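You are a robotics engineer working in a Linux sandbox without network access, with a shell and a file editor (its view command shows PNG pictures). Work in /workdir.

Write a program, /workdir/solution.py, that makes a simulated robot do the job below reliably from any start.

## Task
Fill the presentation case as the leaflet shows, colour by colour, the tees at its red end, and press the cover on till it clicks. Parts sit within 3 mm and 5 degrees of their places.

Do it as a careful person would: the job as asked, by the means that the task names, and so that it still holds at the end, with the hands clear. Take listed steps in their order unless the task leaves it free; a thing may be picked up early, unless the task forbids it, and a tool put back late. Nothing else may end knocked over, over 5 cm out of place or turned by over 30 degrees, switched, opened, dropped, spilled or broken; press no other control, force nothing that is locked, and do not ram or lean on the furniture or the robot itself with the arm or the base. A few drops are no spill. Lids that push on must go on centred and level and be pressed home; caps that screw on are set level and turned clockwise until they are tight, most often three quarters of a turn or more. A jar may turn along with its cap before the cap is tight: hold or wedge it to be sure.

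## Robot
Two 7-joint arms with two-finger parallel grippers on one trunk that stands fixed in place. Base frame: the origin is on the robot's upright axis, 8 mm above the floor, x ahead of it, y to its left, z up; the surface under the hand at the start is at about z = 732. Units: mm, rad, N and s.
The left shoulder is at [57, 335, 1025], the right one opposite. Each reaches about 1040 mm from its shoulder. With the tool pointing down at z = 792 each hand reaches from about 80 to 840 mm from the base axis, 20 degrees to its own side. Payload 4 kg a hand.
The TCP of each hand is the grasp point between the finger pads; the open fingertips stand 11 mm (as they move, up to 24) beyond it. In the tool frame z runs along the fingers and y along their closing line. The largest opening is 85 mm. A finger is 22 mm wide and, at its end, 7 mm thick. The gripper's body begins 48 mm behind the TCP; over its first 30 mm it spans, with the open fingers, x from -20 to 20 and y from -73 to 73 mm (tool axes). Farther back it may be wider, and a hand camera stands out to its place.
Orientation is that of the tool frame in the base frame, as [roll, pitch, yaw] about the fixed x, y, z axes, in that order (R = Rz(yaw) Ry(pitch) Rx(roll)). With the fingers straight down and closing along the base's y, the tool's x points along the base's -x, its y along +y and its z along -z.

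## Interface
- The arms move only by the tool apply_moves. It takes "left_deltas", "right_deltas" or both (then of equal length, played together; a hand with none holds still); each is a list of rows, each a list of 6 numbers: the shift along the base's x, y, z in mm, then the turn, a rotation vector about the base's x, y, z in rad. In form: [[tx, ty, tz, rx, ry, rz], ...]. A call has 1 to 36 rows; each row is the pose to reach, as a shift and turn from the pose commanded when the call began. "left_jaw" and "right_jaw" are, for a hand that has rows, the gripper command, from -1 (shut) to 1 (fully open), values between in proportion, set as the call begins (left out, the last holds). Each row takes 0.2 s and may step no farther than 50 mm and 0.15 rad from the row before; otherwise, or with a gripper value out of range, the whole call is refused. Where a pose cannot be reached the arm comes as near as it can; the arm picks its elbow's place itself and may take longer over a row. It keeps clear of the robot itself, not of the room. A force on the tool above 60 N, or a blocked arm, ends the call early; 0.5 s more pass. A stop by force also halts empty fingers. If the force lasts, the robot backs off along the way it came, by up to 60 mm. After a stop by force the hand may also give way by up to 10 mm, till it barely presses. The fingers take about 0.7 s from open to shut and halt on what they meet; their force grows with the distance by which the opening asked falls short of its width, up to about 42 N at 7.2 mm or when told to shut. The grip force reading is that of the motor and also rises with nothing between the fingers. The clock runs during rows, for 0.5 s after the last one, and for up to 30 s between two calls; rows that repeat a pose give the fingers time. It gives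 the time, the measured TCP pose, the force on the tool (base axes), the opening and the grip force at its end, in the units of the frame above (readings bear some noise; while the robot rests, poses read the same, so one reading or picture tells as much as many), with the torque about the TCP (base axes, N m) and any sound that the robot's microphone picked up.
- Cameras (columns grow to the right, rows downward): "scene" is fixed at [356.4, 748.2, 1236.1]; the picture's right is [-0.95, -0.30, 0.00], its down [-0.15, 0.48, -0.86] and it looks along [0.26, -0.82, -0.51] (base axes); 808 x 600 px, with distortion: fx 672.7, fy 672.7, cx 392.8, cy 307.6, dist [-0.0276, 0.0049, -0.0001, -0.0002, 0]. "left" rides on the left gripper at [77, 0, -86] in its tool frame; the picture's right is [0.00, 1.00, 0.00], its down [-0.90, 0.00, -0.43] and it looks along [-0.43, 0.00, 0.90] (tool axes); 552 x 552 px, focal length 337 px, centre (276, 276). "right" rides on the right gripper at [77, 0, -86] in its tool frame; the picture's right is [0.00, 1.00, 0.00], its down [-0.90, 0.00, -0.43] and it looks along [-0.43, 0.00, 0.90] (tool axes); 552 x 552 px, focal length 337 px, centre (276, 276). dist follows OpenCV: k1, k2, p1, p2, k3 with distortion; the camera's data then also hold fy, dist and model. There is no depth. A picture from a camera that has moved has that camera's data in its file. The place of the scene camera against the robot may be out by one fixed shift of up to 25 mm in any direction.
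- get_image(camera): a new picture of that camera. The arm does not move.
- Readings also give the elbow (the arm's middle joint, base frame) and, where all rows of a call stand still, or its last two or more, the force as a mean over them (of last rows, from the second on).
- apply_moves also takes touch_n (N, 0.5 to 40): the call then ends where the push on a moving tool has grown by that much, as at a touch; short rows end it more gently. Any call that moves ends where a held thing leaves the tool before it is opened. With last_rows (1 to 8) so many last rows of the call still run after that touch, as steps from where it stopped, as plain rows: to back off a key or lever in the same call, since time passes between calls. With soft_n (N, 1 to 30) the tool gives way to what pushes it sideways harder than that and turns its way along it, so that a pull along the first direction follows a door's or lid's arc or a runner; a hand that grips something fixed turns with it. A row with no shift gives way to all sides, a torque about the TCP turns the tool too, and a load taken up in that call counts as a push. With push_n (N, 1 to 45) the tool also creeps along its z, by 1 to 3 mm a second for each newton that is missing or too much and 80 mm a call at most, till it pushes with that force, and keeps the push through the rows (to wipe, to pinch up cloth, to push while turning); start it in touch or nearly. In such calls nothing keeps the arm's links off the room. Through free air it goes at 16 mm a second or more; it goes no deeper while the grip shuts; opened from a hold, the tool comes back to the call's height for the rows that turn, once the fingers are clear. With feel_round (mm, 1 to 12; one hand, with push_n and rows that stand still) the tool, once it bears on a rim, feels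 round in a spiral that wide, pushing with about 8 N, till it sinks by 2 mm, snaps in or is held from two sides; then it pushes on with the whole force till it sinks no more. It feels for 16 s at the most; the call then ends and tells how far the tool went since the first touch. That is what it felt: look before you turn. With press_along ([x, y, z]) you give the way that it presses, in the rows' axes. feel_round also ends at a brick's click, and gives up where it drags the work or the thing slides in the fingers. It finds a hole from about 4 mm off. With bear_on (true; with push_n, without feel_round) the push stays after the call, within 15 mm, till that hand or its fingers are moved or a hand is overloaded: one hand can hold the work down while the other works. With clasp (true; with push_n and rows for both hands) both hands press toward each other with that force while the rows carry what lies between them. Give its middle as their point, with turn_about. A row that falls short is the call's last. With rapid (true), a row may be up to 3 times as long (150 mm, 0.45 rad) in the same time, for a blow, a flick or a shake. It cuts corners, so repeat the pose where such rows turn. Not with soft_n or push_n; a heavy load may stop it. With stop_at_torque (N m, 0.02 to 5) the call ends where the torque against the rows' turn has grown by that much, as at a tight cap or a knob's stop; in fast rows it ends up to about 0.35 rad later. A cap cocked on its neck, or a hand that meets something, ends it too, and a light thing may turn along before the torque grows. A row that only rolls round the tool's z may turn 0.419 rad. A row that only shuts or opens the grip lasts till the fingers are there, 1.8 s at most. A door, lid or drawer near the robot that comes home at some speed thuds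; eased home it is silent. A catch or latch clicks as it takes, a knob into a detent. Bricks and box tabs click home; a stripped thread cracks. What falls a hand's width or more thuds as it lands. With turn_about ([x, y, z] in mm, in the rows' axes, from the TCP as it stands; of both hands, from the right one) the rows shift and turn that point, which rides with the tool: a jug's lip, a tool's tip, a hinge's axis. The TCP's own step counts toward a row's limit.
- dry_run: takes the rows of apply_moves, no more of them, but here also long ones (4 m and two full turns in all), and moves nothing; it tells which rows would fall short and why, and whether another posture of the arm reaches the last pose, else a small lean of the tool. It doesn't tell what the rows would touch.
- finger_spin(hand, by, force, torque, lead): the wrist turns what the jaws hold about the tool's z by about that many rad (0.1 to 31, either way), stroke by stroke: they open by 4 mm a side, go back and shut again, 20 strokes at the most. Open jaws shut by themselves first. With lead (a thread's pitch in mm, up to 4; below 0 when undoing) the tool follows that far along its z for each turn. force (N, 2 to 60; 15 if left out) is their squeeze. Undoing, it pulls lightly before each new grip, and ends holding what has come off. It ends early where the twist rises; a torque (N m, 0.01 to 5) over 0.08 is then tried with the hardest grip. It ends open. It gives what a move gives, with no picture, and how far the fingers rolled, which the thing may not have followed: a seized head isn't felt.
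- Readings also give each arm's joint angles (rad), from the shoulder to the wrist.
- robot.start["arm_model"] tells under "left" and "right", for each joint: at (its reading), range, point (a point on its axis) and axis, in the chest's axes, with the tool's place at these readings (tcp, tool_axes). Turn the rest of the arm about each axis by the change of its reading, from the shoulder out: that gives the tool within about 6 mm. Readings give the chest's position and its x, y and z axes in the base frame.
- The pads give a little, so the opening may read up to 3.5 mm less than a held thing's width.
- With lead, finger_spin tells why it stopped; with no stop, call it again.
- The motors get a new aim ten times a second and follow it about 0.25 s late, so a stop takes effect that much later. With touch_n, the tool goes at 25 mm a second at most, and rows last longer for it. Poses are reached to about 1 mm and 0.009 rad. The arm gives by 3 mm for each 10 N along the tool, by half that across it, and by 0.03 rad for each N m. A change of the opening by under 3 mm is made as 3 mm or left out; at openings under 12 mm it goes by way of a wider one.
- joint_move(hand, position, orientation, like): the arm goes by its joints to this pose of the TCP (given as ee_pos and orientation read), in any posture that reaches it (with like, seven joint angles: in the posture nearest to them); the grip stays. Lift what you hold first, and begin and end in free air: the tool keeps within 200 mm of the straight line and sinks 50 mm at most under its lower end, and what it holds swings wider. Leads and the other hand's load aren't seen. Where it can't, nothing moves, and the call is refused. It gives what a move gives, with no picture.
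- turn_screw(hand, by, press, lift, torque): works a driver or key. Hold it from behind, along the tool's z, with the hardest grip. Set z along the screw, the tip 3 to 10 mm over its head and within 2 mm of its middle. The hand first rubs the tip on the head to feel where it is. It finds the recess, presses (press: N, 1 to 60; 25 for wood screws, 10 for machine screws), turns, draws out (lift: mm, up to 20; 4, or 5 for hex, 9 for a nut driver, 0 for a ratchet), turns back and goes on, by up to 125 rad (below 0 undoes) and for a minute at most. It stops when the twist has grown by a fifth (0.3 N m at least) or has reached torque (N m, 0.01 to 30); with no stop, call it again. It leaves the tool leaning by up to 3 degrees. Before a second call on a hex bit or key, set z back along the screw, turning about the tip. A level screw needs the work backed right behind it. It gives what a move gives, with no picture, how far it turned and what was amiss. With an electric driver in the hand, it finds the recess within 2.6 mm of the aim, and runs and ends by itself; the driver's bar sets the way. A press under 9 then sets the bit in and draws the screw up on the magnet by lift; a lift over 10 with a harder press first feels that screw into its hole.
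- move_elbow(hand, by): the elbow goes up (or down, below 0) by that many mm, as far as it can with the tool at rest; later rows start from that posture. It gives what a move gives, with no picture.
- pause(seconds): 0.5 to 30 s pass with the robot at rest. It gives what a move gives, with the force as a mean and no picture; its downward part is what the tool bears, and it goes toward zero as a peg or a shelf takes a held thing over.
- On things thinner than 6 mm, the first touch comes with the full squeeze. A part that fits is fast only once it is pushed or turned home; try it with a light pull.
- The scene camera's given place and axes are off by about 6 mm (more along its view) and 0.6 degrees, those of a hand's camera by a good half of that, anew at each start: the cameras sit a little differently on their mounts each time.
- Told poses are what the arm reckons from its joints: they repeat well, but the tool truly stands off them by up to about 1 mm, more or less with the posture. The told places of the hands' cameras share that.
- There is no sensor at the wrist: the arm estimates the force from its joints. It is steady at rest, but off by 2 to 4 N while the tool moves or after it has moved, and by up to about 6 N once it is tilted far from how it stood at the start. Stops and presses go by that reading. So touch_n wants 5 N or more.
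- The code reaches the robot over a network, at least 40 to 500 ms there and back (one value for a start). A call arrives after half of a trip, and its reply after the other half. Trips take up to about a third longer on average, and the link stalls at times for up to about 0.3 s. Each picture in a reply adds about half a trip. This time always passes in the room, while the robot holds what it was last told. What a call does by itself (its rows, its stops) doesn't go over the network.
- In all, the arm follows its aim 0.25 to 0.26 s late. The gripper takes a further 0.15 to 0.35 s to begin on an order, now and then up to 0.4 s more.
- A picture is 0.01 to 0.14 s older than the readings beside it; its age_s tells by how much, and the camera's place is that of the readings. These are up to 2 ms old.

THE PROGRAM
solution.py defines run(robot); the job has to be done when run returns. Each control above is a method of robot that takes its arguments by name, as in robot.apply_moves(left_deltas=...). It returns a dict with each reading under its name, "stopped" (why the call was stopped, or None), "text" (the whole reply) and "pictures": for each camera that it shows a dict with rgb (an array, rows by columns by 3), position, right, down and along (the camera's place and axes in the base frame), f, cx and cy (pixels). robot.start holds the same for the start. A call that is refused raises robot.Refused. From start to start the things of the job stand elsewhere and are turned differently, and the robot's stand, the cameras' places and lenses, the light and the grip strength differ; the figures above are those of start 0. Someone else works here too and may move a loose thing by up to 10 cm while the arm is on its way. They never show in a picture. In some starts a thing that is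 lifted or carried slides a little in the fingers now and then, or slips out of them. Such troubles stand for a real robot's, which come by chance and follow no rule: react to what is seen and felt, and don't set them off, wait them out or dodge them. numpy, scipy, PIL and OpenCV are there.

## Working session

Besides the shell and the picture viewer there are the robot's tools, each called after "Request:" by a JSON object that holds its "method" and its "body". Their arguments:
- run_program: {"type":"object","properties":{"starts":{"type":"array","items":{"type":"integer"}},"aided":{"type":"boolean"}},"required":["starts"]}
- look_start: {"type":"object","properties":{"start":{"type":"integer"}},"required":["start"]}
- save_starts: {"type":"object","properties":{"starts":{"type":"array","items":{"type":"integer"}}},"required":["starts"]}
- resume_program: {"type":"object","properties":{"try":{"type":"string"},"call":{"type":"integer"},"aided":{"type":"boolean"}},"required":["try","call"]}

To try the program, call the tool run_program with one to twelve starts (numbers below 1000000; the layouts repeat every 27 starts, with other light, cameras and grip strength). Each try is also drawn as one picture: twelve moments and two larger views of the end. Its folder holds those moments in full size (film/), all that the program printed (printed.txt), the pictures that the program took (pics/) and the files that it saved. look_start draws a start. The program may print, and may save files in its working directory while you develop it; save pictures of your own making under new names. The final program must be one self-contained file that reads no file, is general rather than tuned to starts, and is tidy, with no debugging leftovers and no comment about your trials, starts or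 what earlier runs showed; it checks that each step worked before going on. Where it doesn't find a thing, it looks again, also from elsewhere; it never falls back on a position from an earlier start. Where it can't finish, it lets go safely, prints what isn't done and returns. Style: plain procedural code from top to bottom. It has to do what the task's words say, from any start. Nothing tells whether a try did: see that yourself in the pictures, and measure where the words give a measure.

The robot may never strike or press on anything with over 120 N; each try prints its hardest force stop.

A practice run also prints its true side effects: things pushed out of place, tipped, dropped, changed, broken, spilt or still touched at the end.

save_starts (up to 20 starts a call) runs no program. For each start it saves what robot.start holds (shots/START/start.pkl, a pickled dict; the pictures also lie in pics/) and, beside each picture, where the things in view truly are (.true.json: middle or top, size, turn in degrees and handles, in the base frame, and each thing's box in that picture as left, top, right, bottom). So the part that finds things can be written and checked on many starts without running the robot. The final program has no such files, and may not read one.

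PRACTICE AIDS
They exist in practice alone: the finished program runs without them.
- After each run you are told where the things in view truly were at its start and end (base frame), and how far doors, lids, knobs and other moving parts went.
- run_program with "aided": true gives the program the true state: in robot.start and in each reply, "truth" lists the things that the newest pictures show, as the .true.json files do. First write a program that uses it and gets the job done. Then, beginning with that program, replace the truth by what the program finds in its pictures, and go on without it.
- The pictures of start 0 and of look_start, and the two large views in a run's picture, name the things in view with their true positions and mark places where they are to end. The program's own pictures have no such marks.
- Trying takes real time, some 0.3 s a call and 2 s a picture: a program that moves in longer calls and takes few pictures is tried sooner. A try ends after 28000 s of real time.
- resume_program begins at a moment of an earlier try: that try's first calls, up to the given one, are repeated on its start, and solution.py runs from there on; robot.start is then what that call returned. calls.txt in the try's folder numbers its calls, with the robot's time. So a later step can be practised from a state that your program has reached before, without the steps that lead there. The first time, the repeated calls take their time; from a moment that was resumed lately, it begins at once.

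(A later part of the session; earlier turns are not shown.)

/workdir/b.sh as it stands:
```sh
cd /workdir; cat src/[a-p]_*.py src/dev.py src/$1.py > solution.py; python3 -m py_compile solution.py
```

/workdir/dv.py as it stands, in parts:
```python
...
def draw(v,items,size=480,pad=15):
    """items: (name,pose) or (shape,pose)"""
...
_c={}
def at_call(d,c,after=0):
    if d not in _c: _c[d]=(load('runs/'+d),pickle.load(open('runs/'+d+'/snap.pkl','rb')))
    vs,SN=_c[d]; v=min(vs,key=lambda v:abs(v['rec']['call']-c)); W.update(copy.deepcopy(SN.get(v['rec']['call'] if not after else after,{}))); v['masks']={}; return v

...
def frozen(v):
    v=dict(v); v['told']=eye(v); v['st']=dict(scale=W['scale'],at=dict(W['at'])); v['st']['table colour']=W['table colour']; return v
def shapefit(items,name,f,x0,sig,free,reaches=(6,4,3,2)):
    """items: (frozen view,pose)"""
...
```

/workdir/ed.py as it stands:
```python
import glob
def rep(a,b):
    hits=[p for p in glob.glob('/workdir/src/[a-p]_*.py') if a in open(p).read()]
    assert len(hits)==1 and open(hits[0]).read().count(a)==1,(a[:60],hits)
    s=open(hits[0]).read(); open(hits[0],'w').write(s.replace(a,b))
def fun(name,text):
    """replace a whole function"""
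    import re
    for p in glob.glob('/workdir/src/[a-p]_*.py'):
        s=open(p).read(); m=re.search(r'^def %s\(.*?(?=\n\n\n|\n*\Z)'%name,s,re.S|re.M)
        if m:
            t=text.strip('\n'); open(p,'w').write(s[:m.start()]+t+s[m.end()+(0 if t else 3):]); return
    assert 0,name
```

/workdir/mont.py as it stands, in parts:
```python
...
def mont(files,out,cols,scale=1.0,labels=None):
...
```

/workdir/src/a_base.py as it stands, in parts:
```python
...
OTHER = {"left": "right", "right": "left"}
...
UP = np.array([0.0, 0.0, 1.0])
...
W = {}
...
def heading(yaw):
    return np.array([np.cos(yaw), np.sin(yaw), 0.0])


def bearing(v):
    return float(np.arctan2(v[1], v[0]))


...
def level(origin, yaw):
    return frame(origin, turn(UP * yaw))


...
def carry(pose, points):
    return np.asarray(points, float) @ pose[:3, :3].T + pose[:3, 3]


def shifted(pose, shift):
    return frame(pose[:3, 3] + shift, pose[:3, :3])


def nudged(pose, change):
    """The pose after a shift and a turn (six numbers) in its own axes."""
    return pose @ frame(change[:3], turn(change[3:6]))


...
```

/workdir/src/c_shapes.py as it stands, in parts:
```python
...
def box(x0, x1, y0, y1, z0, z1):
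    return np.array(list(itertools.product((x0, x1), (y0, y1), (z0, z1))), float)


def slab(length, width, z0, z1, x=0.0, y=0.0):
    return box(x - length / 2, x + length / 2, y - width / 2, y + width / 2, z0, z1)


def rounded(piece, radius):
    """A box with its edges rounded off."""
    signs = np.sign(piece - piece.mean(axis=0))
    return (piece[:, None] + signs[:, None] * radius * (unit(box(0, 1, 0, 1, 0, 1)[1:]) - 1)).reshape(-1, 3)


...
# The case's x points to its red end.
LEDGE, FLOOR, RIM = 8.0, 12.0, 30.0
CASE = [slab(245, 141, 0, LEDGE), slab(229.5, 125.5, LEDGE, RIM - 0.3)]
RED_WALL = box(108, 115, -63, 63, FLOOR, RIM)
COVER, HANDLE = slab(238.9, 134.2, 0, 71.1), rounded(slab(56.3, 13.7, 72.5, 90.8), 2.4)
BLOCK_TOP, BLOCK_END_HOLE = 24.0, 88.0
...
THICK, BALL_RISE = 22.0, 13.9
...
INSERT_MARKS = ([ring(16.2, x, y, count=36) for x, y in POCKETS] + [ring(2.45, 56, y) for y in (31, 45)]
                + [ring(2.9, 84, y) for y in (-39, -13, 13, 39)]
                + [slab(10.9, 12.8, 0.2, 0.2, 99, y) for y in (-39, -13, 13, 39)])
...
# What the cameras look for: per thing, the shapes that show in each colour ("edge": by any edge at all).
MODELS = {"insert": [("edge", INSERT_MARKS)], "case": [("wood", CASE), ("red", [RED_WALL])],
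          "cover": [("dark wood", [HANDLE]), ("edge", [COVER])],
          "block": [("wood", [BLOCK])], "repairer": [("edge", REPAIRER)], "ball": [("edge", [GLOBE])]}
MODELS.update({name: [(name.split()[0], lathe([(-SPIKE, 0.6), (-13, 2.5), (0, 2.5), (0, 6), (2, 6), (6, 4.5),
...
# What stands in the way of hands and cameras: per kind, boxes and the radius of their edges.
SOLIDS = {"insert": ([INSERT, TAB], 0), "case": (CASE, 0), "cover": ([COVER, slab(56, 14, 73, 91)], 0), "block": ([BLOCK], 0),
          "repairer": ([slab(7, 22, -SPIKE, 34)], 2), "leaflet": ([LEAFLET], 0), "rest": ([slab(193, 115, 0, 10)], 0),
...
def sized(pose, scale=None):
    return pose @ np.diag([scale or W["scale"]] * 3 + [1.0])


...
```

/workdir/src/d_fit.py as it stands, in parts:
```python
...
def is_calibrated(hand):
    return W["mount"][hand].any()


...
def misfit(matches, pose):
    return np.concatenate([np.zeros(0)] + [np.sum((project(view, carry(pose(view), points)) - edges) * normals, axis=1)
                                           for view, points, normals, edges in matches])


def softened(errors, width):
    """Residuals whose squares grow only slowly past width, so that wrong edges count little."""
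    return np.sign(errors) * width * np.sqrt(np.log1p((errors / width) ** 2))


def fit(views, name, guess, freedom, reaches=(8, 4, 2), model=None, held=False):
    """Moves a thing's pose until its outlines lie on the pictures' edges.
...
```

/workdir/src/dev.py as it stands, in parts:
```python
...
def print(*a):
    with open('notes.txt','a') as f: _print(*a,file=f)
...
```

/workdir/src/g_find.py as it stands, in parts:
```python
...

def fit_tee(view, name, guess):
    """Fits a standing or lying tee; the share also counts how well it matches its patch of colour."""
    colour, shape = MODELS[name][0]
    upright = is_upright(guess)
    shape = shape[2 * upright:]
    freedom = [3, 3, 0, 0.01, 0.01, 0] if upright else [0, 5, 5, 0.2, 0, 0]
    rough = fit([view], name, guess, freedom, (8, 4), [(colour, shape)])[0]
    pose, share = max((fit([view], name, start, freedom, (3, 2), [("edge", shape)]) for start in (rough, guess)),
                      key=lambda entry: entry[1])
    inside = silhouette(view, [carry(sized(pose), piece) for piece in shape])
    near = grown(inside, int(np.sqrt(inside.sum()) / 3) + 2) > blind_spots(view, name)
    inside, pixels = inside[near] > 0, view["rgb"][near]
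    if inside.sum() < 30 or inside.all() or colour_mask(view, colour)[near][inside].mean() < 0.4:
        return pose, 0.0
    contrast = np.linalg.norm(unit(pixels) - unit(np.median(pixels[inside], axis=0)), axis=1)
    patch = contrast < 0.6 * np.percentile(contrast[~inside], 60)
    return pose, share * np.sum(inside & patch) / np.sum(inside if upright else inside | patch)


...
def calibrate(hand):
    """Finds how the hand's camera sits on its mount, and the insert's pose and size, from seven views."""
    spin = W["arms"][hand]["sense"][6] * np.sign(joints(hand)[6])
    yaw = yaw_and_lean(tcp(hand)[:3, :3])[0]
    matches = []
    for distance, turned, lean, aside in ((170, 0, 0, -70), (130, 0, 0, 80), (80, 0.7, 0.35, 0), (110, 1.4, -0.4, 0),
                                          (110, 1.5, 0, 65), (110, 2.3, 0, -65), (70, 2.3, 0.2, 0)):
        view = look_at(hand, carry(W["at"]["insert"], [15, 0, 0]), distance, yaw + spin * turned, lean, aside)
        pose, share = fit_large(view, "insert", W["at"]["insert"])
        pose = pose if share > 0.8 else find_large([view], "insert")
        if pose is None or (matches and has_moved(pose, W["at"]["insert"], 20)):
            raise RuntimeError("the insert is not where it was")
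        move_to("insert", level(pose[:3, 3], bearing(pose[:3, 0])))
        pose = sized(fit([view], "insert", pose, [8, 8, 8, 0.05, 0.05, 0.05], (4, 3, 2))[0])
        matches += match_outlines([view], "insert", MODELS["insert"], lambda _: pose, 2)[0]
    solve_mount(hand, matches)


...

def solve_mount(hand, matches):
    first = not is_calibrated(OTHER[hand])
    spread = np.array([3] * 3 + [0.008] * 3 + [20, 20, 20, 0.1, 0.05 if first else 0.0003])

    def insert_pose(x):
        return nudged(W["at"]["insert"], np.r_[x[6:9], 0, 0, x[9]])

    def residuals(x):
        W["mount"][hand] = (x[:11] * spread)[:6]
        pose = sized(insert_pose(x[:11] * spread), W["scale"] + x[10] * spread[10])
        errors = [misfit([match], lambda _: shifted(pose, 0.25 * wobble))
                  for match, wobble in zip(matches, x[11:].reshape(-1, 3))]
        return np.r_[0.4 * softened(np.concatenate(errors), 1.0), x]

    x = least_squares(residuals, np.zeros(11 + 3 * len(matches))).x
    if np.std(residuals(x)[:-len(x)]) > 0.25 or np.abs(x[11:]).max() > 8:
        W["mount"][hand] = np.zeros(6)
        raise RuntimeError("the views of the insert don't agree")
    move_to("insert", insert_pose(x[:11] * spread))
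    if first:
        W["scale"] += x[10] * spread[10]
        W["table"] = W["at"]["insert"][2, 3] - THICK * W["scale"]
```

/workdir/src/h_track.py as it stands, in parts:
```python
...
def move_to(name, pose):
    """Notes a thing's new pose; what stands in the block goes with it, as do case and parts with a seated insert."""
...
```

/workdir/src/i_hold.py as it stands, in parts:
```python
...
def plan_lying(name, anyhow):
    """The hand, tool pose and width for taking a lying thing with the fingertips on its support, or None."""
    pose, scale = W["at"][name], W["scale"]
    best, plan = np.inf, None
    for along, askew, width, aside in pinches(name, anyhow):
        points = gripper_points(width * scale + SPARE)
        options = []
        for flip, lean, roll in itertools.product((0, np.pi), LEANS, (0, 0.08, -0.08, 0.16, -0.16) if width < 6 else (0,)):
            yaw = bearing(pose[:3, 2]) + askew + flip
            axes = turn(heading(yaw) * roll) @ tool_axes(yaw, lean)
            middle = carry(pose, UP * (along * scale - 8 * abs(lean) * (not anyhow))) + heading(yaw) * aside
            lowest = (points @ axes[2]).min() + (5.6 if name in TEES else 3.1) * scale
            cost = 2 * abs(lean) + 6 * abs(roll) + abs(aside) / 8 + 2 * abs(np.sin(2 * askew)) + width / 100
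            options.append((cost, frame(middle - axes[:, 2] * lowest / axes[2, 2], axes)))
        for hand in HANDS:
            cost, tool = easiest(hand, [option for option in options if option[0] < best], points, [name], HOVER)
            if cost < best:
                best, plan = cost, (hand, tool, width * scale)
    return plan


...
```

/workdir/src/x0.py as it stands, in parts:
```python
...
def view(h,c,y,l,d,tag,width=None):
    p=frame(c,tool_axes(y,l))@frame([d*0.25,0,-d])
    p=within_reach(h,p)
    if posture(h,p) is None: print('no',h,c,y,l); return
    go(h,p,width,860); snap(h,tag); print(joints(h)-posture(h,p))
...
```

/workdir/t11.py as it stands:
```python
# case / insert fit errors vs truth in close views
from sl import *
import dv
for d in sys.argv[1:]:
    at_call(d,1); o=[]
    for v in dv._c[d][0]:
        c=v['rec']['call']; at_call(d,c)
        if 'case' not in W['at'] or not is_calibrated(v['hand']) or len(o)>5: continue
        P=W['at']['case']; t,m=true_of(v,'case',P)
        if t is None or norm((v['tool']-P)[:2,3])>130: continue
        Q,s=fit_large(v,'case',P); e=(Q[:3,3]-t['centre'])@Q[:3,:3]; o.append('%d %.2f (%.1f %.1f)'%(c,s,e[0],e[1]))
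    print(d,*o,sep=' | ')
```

View /workdir/tmp/a.png

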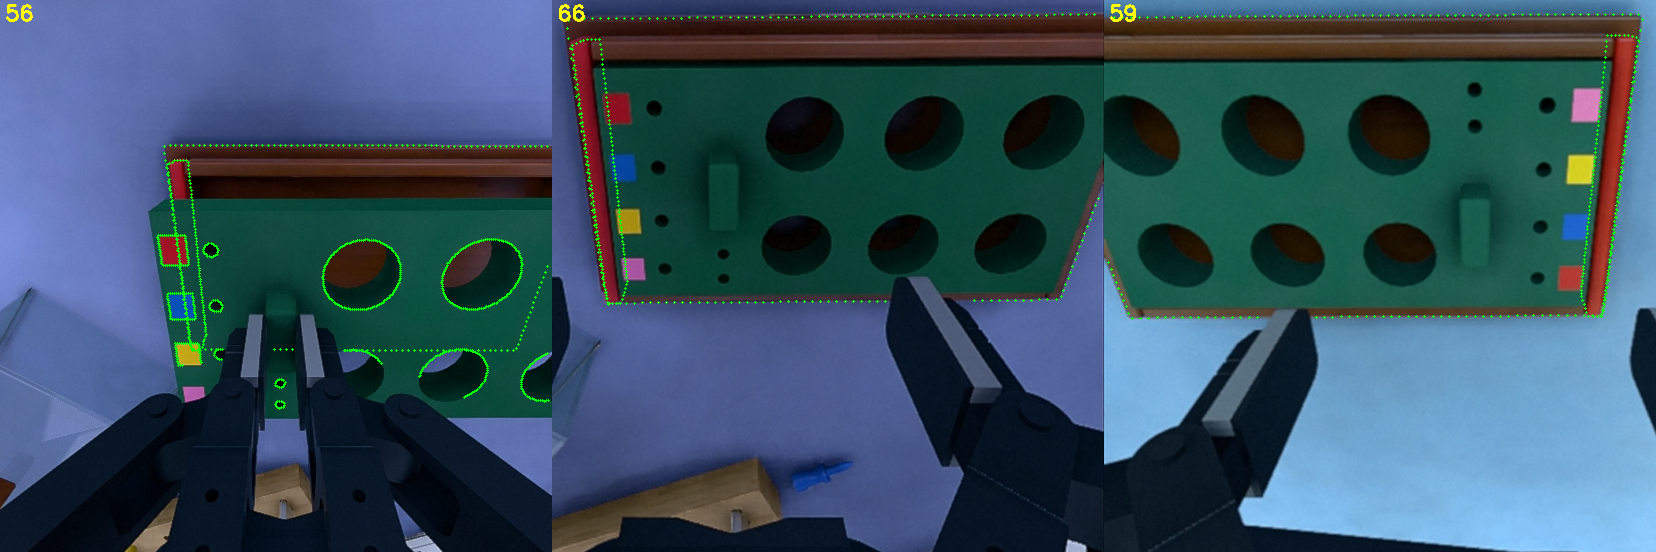

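```bash
cd /workdir && cat > t10.py <<'E'
from sl import *
items=[];ims=[]
for d,cs in {'016_start0':(26,49,59,67),'016_start7':(36,46,61),'016_start9':(26,35,45),'016_start4':(26,),'017_start4':(56,66)}.items():
    for c in cs:
        v=at_call(d,c); t=[t for t in v['rec']['truth'] if 'case' in t['name']][0]
        P=level(t['centre'][:2]+[W['table']],np.radians(t['yaw']))
        P=fit([v],'case',P,[0,0,0,0,0,.02],(5,3,2))[0]
        items.append((frozen(v),P))
        if c in(26,56): ims+=[draw(v,[([slab(30,40,0,30,110,y)],P)],400,5) for y in (-52,)]
        if c in(26,56): ims+=[draw(v,[([slab(30,40,0,30,-110,y)],P)],400,5) for y in (52,)]
    __import__('dv')._c.clear()
mont(ims,'tmp/a.png',4)
f=lambda x:[("wood",[slab(x[0],x[1],0,x[2]),slab(x[3],x[4],8,x[5])]),("red",[box(x[6],x[7],-x[8],x[8],x[9],x[10])])]
print(*shapefit(items,'case',f,[245,141,8,229.5,125.5,29.7,108,115,63,12,30],[2,2,3,2,2,2,1,1,1,3,2],[.1,.1,.1,0,0,.01]),sep='\n')
E
python3 t10.py 2>&1 | tail -22
```

```text
rms 0.45768883181955583
[246.4  139.89   8.47 232.2  129.28  28.19 108.51 116.74  63.06  12.82  27.69]
[[-0.2   0.23 -0.09  0.    0.    0.06]
 [ 0.03  0.28  0.    0.    0.    0.48]
 [ 0.2  -0.15  0.01  0.    0.    7.67]
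 [ 0.2  -0.22  0.08  0.    0.   10.12]
 [-0.05 -0.18 -0.02  0.    0.    7.36]
 [-0.45  0.13 -0.06  0.    0.    2.72]
 [-0.18  0.2   0.19  0.    0.    1.35]
 [-0.3   0.05 -0.16  0.    0.    0.12]
 [-0.02  0.04 -0.01  0.    0.   -1.21]
 [-0.31 -0.04  0.01  0.    0.   -0.38]
 [ 0.27  0.21  0.01  0.    0.    0.22]
 [ 0.06  0.15  0.03  0.    0.   -9.55]
 [ 0.29  0.08  0.02  0.    0.   -6.59]]
```

View /workdir/tmp/a.png

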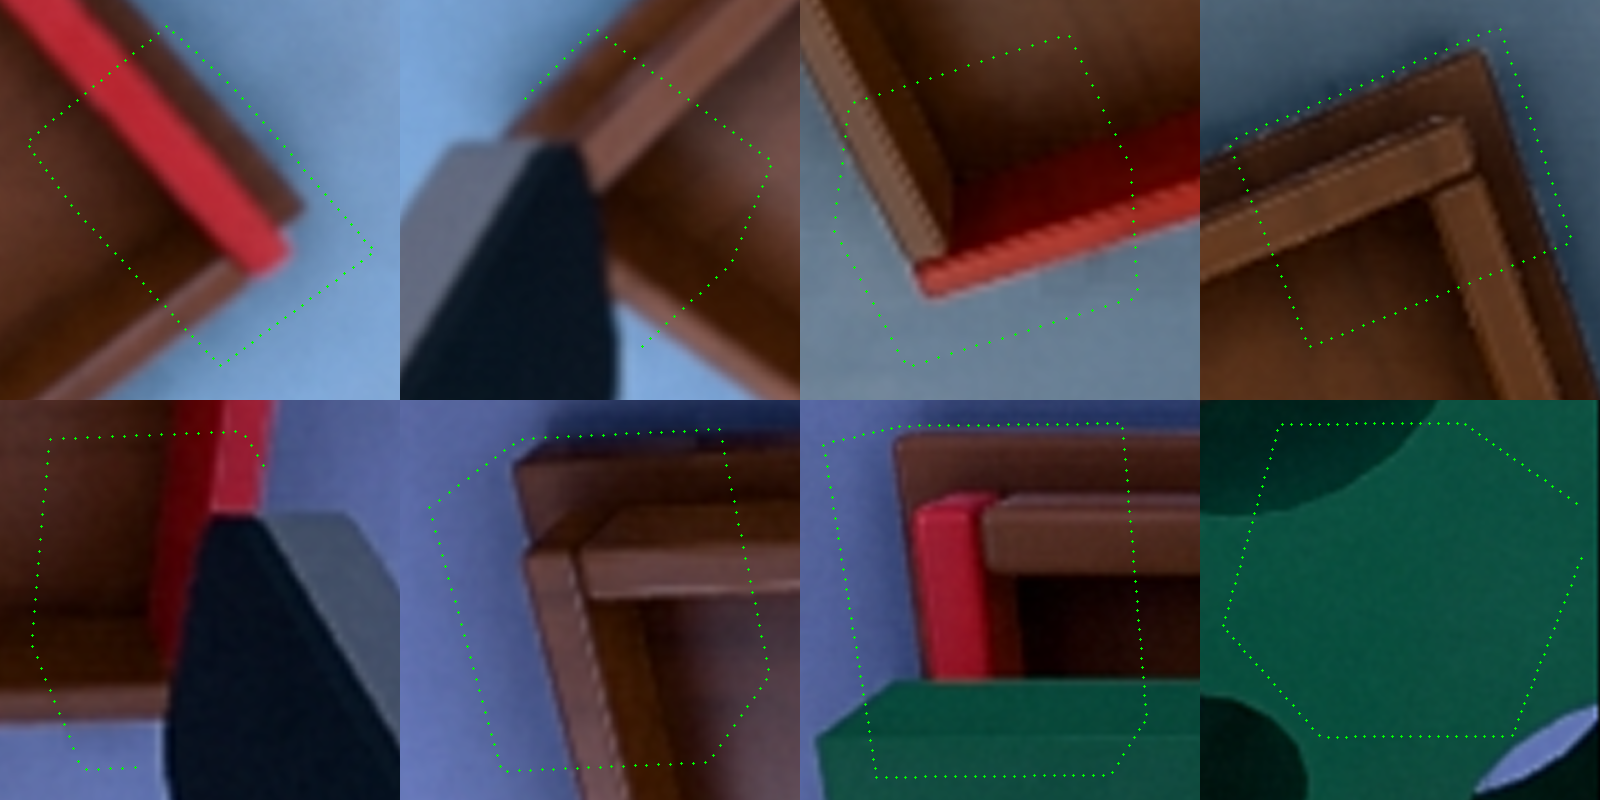

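```bash
cd /workdir && python3 - <<'E'
s=open('t10.py').read(); s=s[:s.index('f=lambda')]
s+='''f=lambda x:[("wood",[rounded(slab(x[0],x[1],0,x[7]),x[2]),rounded(slab(x[3],x[4],8,30),x[5])]),("red",[rounded(box(x[6],x[3]/2,-x[4]/2,x[4]/2,12,30),x[5])])]
print(shapefit(items,'case',f,[246,142,2.4,232,128,2,109,12],[1,1,1,2,2,1,1,1],[.2,.2,.1,0,0,.01])[0])
'''
open('t10.py','w').write(s)
E
python3 t10.py 2>&1 | tail
```

```text
rms 0.428386536653381
[245.53 140.36   1.61 233.11 129.24   2.92 108.12  11.06]
```

```bash
cd /workdir && python3 - <<'E'
from ed import *
rep('''LEDGE, FLOOR, RIM = 8.0, 12.0, 30.0
CASE = [slab(245, 141, 0, LEDGE), slab(229.5, 125.5, LEDGE, RIM - 0.3)]
RED_WALL = box(108, 115, -63, 63, FLOOR, RIM)
''','''FLOOR, RIM = 12.0, 30.0
PLINTH, WALLS, RED_WALL = slab(245.6, 140.6, 0, 11), slab(233, 129, 8, RIM), box(108.2, 116.5, -64.5, 64.5, FLOOR, RIM)
''')
rep('''MODELS = {"insert": [("edge", INSERT_MARKS)], "case": [("wood", CASE), ("red", [RED_WALL])],
''','''MODELS = {"insert": [("edge", INSERT_MARKS)],
          "case": [("wood", [rounded(PLINTH, 1.6), rounded(WALLS, 2.9)]), ("red", [rounded(RED_WALL, 2.9)])],
''')
rep('"case": (CASE, 0)','"case": ([PLINTH, WALLS], 0)')
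rep('''            middle = carry(pose, UP * (along * scale - 8 * abs(lean) * (not anyhow))) + heading(yaw) * aside
''','''            # Leaning fingers reach deepest at one corner, so that is where the thing should lie.
            off_middle = axes[:, 0] * np.clip(14 * axes[2, 0], -5, 5) * [1, 1, 0] if anyhow else -8 * abs(lean) * pose[:3, 2]
            middle = carry(pose, UP * along * scale) + heading(yaw) * aside + off_middle
''')
rep('''        move_to("insert", level(pose[:3, 3], bearing(pose[:3, 0])))
''','''        move_to("insert", pose if is_askew(pose) else level(pose[:3, 3], bearing(pose[:3, 0])))
''')
fun('solve_mount','''
def solve_mount(hand, matches):
    """Solves for the mount, the insert's pose, the scale and the arm's small error in each view."""
    first = not is_calibrated(OTHER[hand])
    tilt = 0.05 * is_askew(W["at"]["insert"])
    spread = np.array([3] * 3 + [0.008] * 3 + [20, 20, 20, tilt, tilt, 0.1, 0.05 * first] + [0.25] * 3 * len(matches))

    def residuals(x):
        W["mount"][hand], change, growth, wobbles = np.split(x * spread, [6, 12, 13])
        pose = sized(nudged(W["at"]["insert"], change), W["scale"] + growth[0])
        errors = [misfit([match], lambda _: shifted(pose, wobble)) for match, wobble in zip(matches, wobbles.reshape(-1, 3))]
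        return np.r_[0.4 * softened(np.concatenate(errors), 1.0), x]

    x = least_squares(residuals, np.zeros(len(spread))).x
    if np.std(residuals(x)[:-len(x)]) > 0.25 or np.abs(x[13:]).max() > 8:
        W["mount"][hand] = np.zeros(6)
        raise RuntimeError("the views of the insert don't agree")
    move_to("insert", nudged(W["at"]["insert"], (x * spread)[6:12]))
    if first:
        W["scale"] += x[12] * spread[12]
        W["table"] = W["at"]["insert"][2, 3] - THICK * W["scale"]
''')
rep('''def fit_tee(''','''def is_askew(pose):
    return pose[2, 2] < np.cos(0.035)


def fit_tee(''')
E
sh b.sh x5; python3 t11.py 016_start0 016_start7 016_start9 016_start4 017_start4; python3 t8.py runs/009_start[12] runs/016_start7
```

```text
016_start0 | 26 0.87 (-0.0 0.4) | 49 0.82 (1.2 0.2) | 59 0.94 (0.8 -0.5) | 67 0.95 (0.8 -0.4) | 73 0.95 (0.6 -0.6) | 82 0.72 (0.4 -0.9)
016_start7 | 28 0.86 (-0.3 -1.5) | 36 0.87 (-0.3 -0.6) | 46 0.96 (-0.6 -0.1) | 61 0.80 (-0.4 0.6) | 69 0.90 (-0.4 -0.5) | 75 0.92 (-0.5 -0.4)
016_start9 | 26 0.94 (-1.2 -0.3) | 35 0.83 (-0.7 -0.3) | 45 0.88 (-0.5 -0.4) | 60 0.90 (-0.3 -1.4) | 68 0.73 (0.1 -1.8) | 74 0.79 (-0.1 -1.6)
016_start4 | 26 0.94 (0.7 1.0) | 35 0.51 (0.0 0.7)
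017_start4 | 50 1.00 (-0.0 1.3) | 56 0.83 (1.3 0.7) | 66 0.76 (1.9 0.4)
runs/009_start1 [True, True, ('leaf', [842.0, -26.0], -5)] 12.2 [585.  50.]
runs/009_start2 [True, True, ('leaf', [846.0, 127.0], -10)] 13.4 [355. -95.]
runs/016_start7 [True, True, ('leaf', [902.0, 45.0], 10), ('red tee', None)] 11.4 [ 425. -160.]
```

Request:
{"method": "run_program", "body": {"starts": [4,2,13,16,17,22,1,3], "aided": true}}

```text
start 4: the program ran to its end; ended at 645 s after 295 calls; force stops 0; side effects: none; picture: runs/018_start4/film.png
truly, at the start (base frame, mm): presentation case middle [521.0, -55.0, 761.0], turned -119.0 degrees; green insert middle [475.0, 174.0, 767.0], turned -7.0 degrees; white lake ball middle [786.0, 200.0, 774.0], turned 69.0 degrees; yellow lake ball middle [722.0, 271.0, 774.0], turned 70.0 degrees; white lake ball middle [715.0, 136.0, 774.0], turned 68.0 degrees; orange lake ball middle [719.0, 203.0, 774.0], turned 69.0 degrees; pink lake ball middle [782.0, 132.0, 774.0], turned 70.0 degrees; orange lake ball middle [789.0, 267.0, 774.0], turned 68.0 degrees; pitch mark repairer middle [720.0, -216.0, 777.0], turned -95.0 degrees; red castle tee middle [751.0, -303.0, 752.0], turned 7.0 degrees; blue castle tee middle [732.0, -155.0, 752.0], turned 0.0 degrees; yellow castle tee middle [706.0, -394.0, 775.0], turned -95.0 degrees; pink castle tee middle [713.0, -306.0, 778.0], turned -95.0 degrees; clear cover middle [541.0, -362.0, 792.0], turned -67.0 degrees; tee block middle [713.0, -305.0, 758.0], turned -95.0 degrees; ball rest middle [752.0, 202.0, 751.0], turned -93.0 degrees
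truly, at the end (base frame, mm): presentation case middle [521.0, -58.0, 761.0], turned -118.0 degrees; green insert middle [522.0, -58.0, 779.0], turned -118.0 degrees; white lake ball middle [535.0, -90.0, 794.0], turned 1.0 degrees; yellow lake ball middle [558.0, -46.0, 794.0], turned 32.0 degrees; white lake ball middle [582.0, -2.0, 794.0], turned 39.0 degrees; orange lake ball middle [534.0, 23.0, 794.0], turned 31.0 degrees; pink lake ball middle [511.0, -21.0, 794.0], turned 31.0 degrees; orange lake ball middle [487.0, -65.0, 794.0], turned 0.0 degrees; pitch mark repairer middle [529.0, -125.0, 787.0], turned -118.0 degrees; red castle tee middle [447.0, -113.0, 779.0], turned -65.0 degrees; blue castle tee middle [471.0, -125.0, 782.0], turned 92.0 degrees; yellow castle tee middle [494.0, -138.0, 785.0], turned -19.0 degrees; pink castle tee middle [517.0, -150.0, 788.0], turned -47.0 degrees; clear cover middle [521.0, -58.0, 804.0], turned 61.0 degrees; tee block middle [713.0, -306.0, 758.0], turned -95.0 degrees

start 2: the program ran to its end; ended at 785 s after 322 calls; force stops 2, the hardest at 76 N; side effects: none; picture: runs/018_start2/film.png
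truly, at the start (base frame, mm): presentation case middle [530.0, 79.0, 758.0], turned -175.0 degrees; green insert middle [409.0, 259.0, 764.0], turned 10.0 degrees; white lake ball middle [737.0, 351.0, 771.0], turned 70.0 degrees; yellow lake ball middle [675.0, 418.0, 771.0], turned 63.0 degrees; white lake ball middle [669.0, 290.0, 771.0], turned 76.0 degrees; orange lake ball middle [672.0, 354.0, 771.0], turned 70.0 degrees; pink lake ball middle [735.0, 287.0, 771.0], turned 63.0 degrees; orange lake ball middle [740.0, 415.0, 771.0], turned 76.0 degrees; pitch mark repairer middle [733.0, -93.0, 774.0], turned -93.0 degrees; red castle tee middle [651.0, -138.0, 749.0], turned 155.0 degrees; blue castle tee middle [729.0, 23.0, 749.0], turned -53.0 degrees; yellow castle tee middle [723.0, -270.0, 772.0], turned -93.0 degrees; pink castle tee middle [728.0, -182.0, 775.0], turned -93.0 degrees; clear cover middle [494.0, -211.0, 788.0], turned 59.0 degrees; ball rest middle [705.0, 352.0, 748.0], turned -92.0 degrees; tee block middle [728.0, -182.0, 755.0], turned -93.0 degrees
truly, at the end (base frame, mm): presentation case middle [530.0, 80.0, 758.0], turned -174.0 degrees; green insert middle [531.0, 80.0, 776.0], turned -174.0 degrees; white lake ball middle [511.0, 51.0, 790.0], turned 15.0 degrees; yellow lake ball middle [561.0, 56.0, 790.0], turned 19.0 degrees; white lake ball middle [611.0, 61.0, 790.0], turned 53.0 degrees; orange lake ball middle [605.0, 114.0, 790.0], turned 48.0 degrees; pink lake ball middle [556.0, 109.0, 790.0], turned 89.0 degrees; orange lake ball middle [506.0, 104.0, 790.0], turned 44.0 degrees; pitch mark repairer middle [479.0, 37.0, 784.0], turned 6.0 degrees; red castle tee middle [443.0, 110.0, 776.0], turned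 26.0 degrees; blue castle tee middle [447.0, 84.0, 779.0], turned 26.0 degrees; yellow castle tee middle [449.0, 59.0, 782.0], turned -114.0 degrees; pink castle tee middle [452.0, 32.0, 785.0], turned -44.0 degrees; clear cover middle [530.0, 80.0, 801.0], turned -174.0 degrees; ball rest middle [705.0, 353.0, 748.0], turned -92.0 degrees

start 13: the program ran to its end; ended at 645 s after 261 calls; force stops 0; side effects: none; picture: runs/018_start13/film.png
truly, at the start (base frame, mm): presentation case middle [525.0, -66.0, 752.0], turned -75.0 degrees; green insert middle [710.0, 6.0, 758.0], turned -91.0 degrees; white lake ball middle [697.0, 250.0, 765.0], turned 41.0 degrees; yellow lake ball middle [674.0, 339.0, 765.0], turned 37.0 degrees; white lake ball middle [608.0, 229.0, 765.0], turned 45.0 degrees; orange lake ball middle [640.0, 284.0, 765.0], turned 41.0 degrees; pink lake ball middle [663.0, 195.0, 765.0], turned 41.0 degrees; orange lake ball middle [730.0, 304.0, 765.0], turned 41.0 degrees; pitch mark repairer middle [753.0, -243.0, 768.0], turned -92.0 degrees; red castle tee middle [708.0, -230.0, 743.0], turned 168.0 degrees; blue castle tee middle [814.0, -127.0, 743.0], turned 142.0 degrees; yellow castle tee middle [748.0, -415.0, 766.0], turned -92.0 degrees; pink castle tee middle [751.0, -330.0, 769.0], turned -92.0 degrees; clear cover middle [542.0, -319.0, 782.0], turned 163.0 degrees; ball rest middle [669.0, 267.0, 743.0], turned -121.0 degrees; tee block middle [751.0, -330.0, 749.0], turned -92.0 degrees
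truly, at the end (base frame, mm): presentation case middle [527.0, -68.0, 752.0], turned -75.0 degrees; green insert middle [528.0, -67.0, 770.0], turned -75.0 degrees; white lake ball middle [558.0, -80.0, 784.0], turned 15.0 degrees; yellow lake ball middle [545.0, -34.0, 784.0], turned 2.0 degrees; white lake ball middle [533.0, 13.0, 784.0], turned 19.0 degrees; orange lake ball middle [482.0, -1.0, 784.0], turned 96.0 degrees; pink lake ball middle [495.0, -48.0, 784.0], turned -15.0 degrees; orange lake ball middle [508.0, -94.0, 784.0], turned 6.0 degrees; pitch mark repairer middle [577.0, -109.0, 777.0], turned -74.0 degrees; red castle tee middle [512.0, -155.0, 770.0], turned 106.0 degrees; blue castle tee middle [537.0, -147.0, 772.0], turned 134.0 degrees; yellow castle tee middle [561.0, -142.0, 775.0], turned -134.0 degrees; pink castle tee middle [585.0, -136.0, 778.0], turned -35.0 degrees; clear cover middle [527.0, -68.0, 793.0], turned 105.0 degrees; ball rest middle [669.0, 267.0, 743.0], turned -121.0 degrees

start 16: the program ran to its end; ended at 593 s after 278 calls; force stops 3, the hardest at 82 N; side effects: none; picture: runs/018_start16/film.png
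truly, at the start (base frame, mm): presentation case middle [501.0, 69.0, 756.0], turned -175.0 degrees; green insert middle [403.0, 256.0, 762.0], turned -147.0 degrees; white lake ball middle [757.0, 316.0, 768.0], turned 70.0 degrees; yellow lake ball middle [692.0, 381.0, 768.0], turned 62.0 degrees; white lake ball middle [688.0, 256.0, 768.0], turned 78.0 degrees; orange lake ball middle [690.0, 319.0, 768.0], turned 70.0 degrees; pink lake ball middle [755.0, 254.0, 768.0], turned 78.0 degrees; orange lake ball middle [759.0, 379.0, 768.0], turned 63.0 degrees; pitch mark repairer middle [728.0, -120.0, 771.0], turned -88.0 degrees; red castle tee middle [861.0, -219.0, 747.0], turned 29.0 degrees; blue castle tee middle [743.0, 0.0, 747.0], turned -96.0 degrees; yellow castle tee middle [734.0, -290.0, 769.0], turned -88.0 degrees; pink castle tee middle [731.0, -206.0, 772.0], turned -88.0 degrees; clear cover middle [575.0, -245.0, 785.0], turned 122.0 degrees; tee block middle [731.0, -205.0, 753.0], turned -88.0 degrees; ball rest middle [724.0, 317.0, 747.0], turned -92.0 degrees
truly, at the end (base frame, mm): presentation case middle [500.0, 69.0, 756.0], turned -175.0 degrees; green insert middle [501.0, 68.0, 773.0], turned -174.0 degrees; white lake ball middle [483.0, 40.0, 787.0], turned 16.0 degrees; yellow lake ball middle [530.0, 45.0, 787.0], turned 9.0 degrees; white lake ball middle [577.0, 50.0, 787.0], turned 45.0 degrees; orange lake ball middle [572.0, 101.0, 787.0], turned -133.0 degrees; pink lake ball middle [525.0, 96.0, 787.0], turned 104.0 degrees; orange lake ball middle [478.0, 91.0, 787.0], turned -32.0 degrees; pitch mark repairer middle [451.0, 27.0, 781.0], turned 6.0 degrees; red castle tee middle [419.0, 96.0, 773.0], turned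 61.0 degrees; blue castle tee middle [421.0, 72.0, 776.0], turned 34.0 degrees; yellow castle tee middle [422.0, 47.0, 779.0], turned -125.0 degrees; pink castle tee middle [426.0, 23.0, 781.0], turned -44.0 degrees; clear cover middle [500.0, 69.0, 796.0], turned -175.0 degrees

start 17: the program ran to its end; ended at 621 s after 282 calls; force stops 1, the hardest at 60 N; side effects: none; picture: runs/018_start17/film.png
truly, at the start (base frame, mm): presentation case middle [636.0, 23.0, 764.0], turned 11.0 degrees; green insert middle [485.0, 291.0, 770.0], turned -9.0 degrees; white lake ball middle [762.0, 245.0, 776.0], turned 72.0 degrees; yellow lake ball middle [697.0, 310.0, 776.0], turned 71.0 degrees; white lake ball middle [697.0, 180.0, 776.0], turned 73.0 degrees; orange lake ball middle [697.0, 245.0, 776.0], turned 72.0 degrees; pink lake ball middle [762.0, 180.0, 776.0], turned 75.0 degrees; orange lake ball middle [763.0, 310.0, 776.0], turned 69.0 degrees; pitch mark repairer middle [741.0, -241.0, 779.0], turned -85.0 degrees; red castle tee middle [828.0, -329.0, 755.0], turned 13.0 degrees; blue castle tee middle [825.0, -197.0, 755.0], turned -58.0 degrees; yellow castle tee middle [755.0, -407.0, 777.0], turned -85.0 degrees; pink castle tee middle [748.0, -325.0, 780.0], turned -85.0 degrees; clear cover middle [536.0, -245.0, 793.0], turned -84.0 degrees; ball rest middle [730.0, 245.0, 755.0], turned -90.0 degrees; tee block middle [748.0, -325.0, 761.0], turned -85.0 degrees
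truly, at the end (base frame, mm): presentation case middle [635.0, 22.0, 764.0], turned 11.0 degrees; green insert middle [635.0, 22.0, 781.0], turned 11.0 degrees; white lake ball middle [650.0, 51.0, 794.0], turned 42.0 degrees; yellow lake ball middle [604.0, 42.0, 794.0], turned 41.0 degrees; white lake ball middle [558.0, 33.0, 794.0], turned 44.0 degrees; orange lake ball middle [567.0, -17.0, 794.0], turned 43.0 degrees; pink lake ball middle [614.0, -8.0, 794.0], turned 114.0 degrees; orange lake ball middle [660.0, 1.0, 794.0], turned 30.0 degrees; pitch mark repairer middle [679.0, 67.0, 788.0], turned 11.0 degrees; red castle tee middle [720.0, 0.0, 781.0], turned -57.0 degrees; blue castle tee middle [714.0, 25.0, 784.0], turned 171.0 degrees; yellow castle tee middle [710.0, 49.0, 786.0], turned -100.0 degrees; pink castle tee middle [706.0, 73.0, 789.0], turned -40.0 degrees; clear cover middle [635.0, 22.0, 804.0], turned 11.0 degrees

start 22: the program ran to its end; ended at 541 s after 264 calls; force stops 0; side effects: none; picture: runs/018_start22/film.png
truly, at the start (base frame, mm): presentation case middle [621.0, -42.0, 751.0], turned 16.0 degrees; green insert middle [503.0, 168.0, 757.0], turned 158.0 degrees; white lake ball middle [774.0, 242.0, 764.0], turned 73.0 degrees; yellow lake ball middle [709.0, 309.0, 764.0], turned 74.0 degrees; white lake ball middle [712.0, 174.0, 764.0], turned 73.0 degrees; orange lake ball middle [711.0, 241.0, 764.0], turned 73.0 degrees; pink lake ball middle [775.0, 175.0, 764.0], turned 73.0 degrees; orange lake ball middle [772.0, 310.0, 764.0], turned 74.0 degrees; pitch mark repairer middle [746.0, -229.0, 767.0], turned -84.0 degrees; red castle tee middle [834.0, -283.0, 742.0],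 turned 163.0 degrees; blue castle tee middle [809.0, -189.0, 742.0], turned -61.0 degrees; yellow castle tee middle [766.0, -402.0, 765.0], turned -84.0 degrees; pink castle tee middle [756.0, -316.0, 768.0], turned -84.0 degrees; clear cover middle [503.0, -314.0, 781.0], turned 9.0 degrees; ball rest middle [742.0, 242.0, 741.0], turned -89.0 degrees; tee block middle [756.0, -316.0, 748.0], turned -84.0 degrees
truly, at the end (base frame, mm): presentation case middle [622.0, -43.0, 751.0], turned 16.0 degrees; green insert middle [621.0, -42.0, 769.0], turned 16.0 degrees; white lake ball middle [635.0, -11.0, 783.0], turned 100.0 degrees; yellow lake ball middle [588.0, -25.0, 783.0], turned 31.0 degrees; white lake ball middle [541.0, -38.0, 783.0], turned -21.0 degrees; orange lake ball middle [556.0, -89.0, 783.0], turned 71.0 degrees; pink lake ball middle [603.0, -75.0, 783.0], turned 40.0 degrees; orange lake ball middle [650.0, -61.0, 783.0], turned 121.0 degrees; pitch mark repairer middle [663.0, 9.0, 776.0], turned 17.0 degrees; red castle tee middle [712.0, -55.0, 769.0], turned 17.0 degrees; blue castle tee middle [705.0, -30.0, 771.0], turned 177.0 degrees; yellow castle tee middle [697.0, -7.0, 774.0], turned -103.0 degrees; pink castle tee middle [690.0, 18.0, 777.0], turned -43.0 degrees; clear cover middle [622.0, -43.0, 793.0], turned 16.0 degrees

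start 1: the program ran to its end; ended at 545 s after 265 calls; force stops 0; side effects: none; picture: runs/018_start1/film.png
truly, at the start (base frame, mm): presentation case middle [462.0, -91.0, 764.0], turned 155.0 degrees; green insert middle [420.0, 186.0, 770.0], turned -40.0 degrees; white lake ball middle [766.0, 216.0, 776.0], turned 85.0 degrees; yellow lake ball middle [688.0, 265.0, 776.0], turned 81.0 degrees; white lake ball middle [716.0, 138.0, 776.0], turned 90.0 degrees; orange lake ball middle [702.0, 202.0, 776.0], turned 85.0 degrees; pink lake ball middle [780.0, 153.0, 776.0], turned 80.0 degrees; orange lake ball middle [751.0, 280.0, 776.0], turned 90.0 degrees; pitch mark repairer middle [762.0, -224.0, 780.0], turned -101.0 degrees; red castle tee middle [603.0, -265.0, 755.0], turned 23.0 degrees; blue castle tee middle [657.0, -261.0, 755.0], turned 141.0 degrees; yellow castle tee middle [729.0, -397.0, 778.0], turned -101.0 degrees; pink castle tee middle [745.0, -311.0, 781.0], turned -101.0 degrees; clear cover middle [388.0, -339.0, 794.0], turned 157.0 degrees; ball rest middle [734.0, 209.0, 754.0], turned -77.0 degrees
truly, at the end (base frame, mm): presentation case middle [460.0, -90.0, 764.0], turned 155.0 degrees; green insert middle [460.0, -91.0, 782.0], turned 155.0 degrees; white lake ball middle [429.0, -106.0, 796.0], turned 19.0 degrees; yellow lake ball middle [474.0, -127.0, 796.0], turned 37.0 degrees; white lake ball middle [519.0, -148.0, 796.0], turned 46.0 degrees; orange lake ball middle [541.0, -100.0, 796.0], turned 41.0 degrees; pink lake ball middle [496.0, -79.0, 796.0], turned 87.0 degrees; orange lake ball middle [452.0, -58.0, 796.0], turned 45.0 degrees; pitch mark repairer middle [394.0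, -103.0, 790.0], turned 155.0 degrees; red castle tee middle [401.0, -21.0, 782.0], turned 145.0 degrees; blue castle tee middle [390.0, -44.0, 785.0], turned -5.0 degrees; yellow castle tee middle [379.0, -68.0, 788.0], turned -134.0 degrees; pink castle tee middle [369.0, -91.0, 791.0], turned -60.0 degrees; clear cover middle [460.0, -90.0, 806.0], turned 155.0 degrees

start 3: the program ran to its end; ended at 925 s after 441 calls; force stops 0; side effects: none; picture: runs/018_start3/film.png
truly, at the start (base frame, mm): presentation case middle [505.0, -58.0, 754.0], turned -115.0 degrees; green insert middle [466.0, 265.0, 760.0], turned -161.0 degrees; white lake ball middle [764.0, 259.0, 766.0], turned 60.0 degrees; yellow lake ball middle [714.0, 337.0, 766.0], turned 56.0 degrees; white lake ball middle [686.0, 211.0, 766.0], turned 64.0 degrees; orange lake ball middle [699.0, 274.0, 766.0], turned 60.0 degrees; pink lake ball middle [750.0, 197.0, 766.0], turned 65.0 degrees; orange lake ball middle [778.0, 322.0, 766.0], turned 53.0 degrees; pitch mark repairer middle [704.0, -214.0, 769.0], turned -89.0 degrees; red castle tee middle [785.0, -288.0, 746.0], turned -9.0 degrees; blue castle tee middle [657.0, -121.0, 746.0], turned 115.0 degrees; yellow castle tee middle [707.0, -382.0, 768.0], turned -89.0 degrees; pink castle tee middle [706.0, -299.0, 770.0], turned -89.0 degrees; clear cover middle [436.0, -325.0, 783.0], turned -168.0 degrees; ball rest middle [732.0, 267.0, 745.0], turned -103.0 degrees; tee block middle [706.0, -298.0, 751.0], turned -89.0 degrees
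truly, at the end (base frame, mm): presentation case middle [505.0, -58.0, 754.0], turned -114.0 degrees; green insert middle [506.0, -58.0, 771.0], turned -114.0 degrees; white lake ball middle [520.0, -87.0, 785.0], turned 66.0 degrees; yellow lake ball middle [540.0, -44.0, 785.0], turned 2.0 degrees; white lake ball middle [559.0, -1.0, 785.0], turned 60.0 degrees; orange lake ball middle [513.0, 20.0, 785.0], turned 135.0 degrees; pink lake ball middle [494.0, -23.0, 785.0], turned 20.0 degrees; orange lake ball middle [474.0, -66.0, 785.0], turned -20.0 degrees; pitch mark repairer middle [517.0, -121.0, 779.0], turned -115.0 degrees; red castle tee middle [785.0, -288.0, 746.0], turned -9.0 degrees; blue castle tee middle [578.0, -191.0, 746.0], turned -134.0 degrees; yellow castle tee middle [484.0, -135.0, 777.0], turned -145.0 degrees; pink castle tee middle [507.0, -145.0, 780.0], turned -43.0 degrees; clear cover middle [436.0, -325.0, 783.0], turned -168.0 degrees; tee block middle [706.0, -299.0, 751.0], turned -89.0 degrees
```

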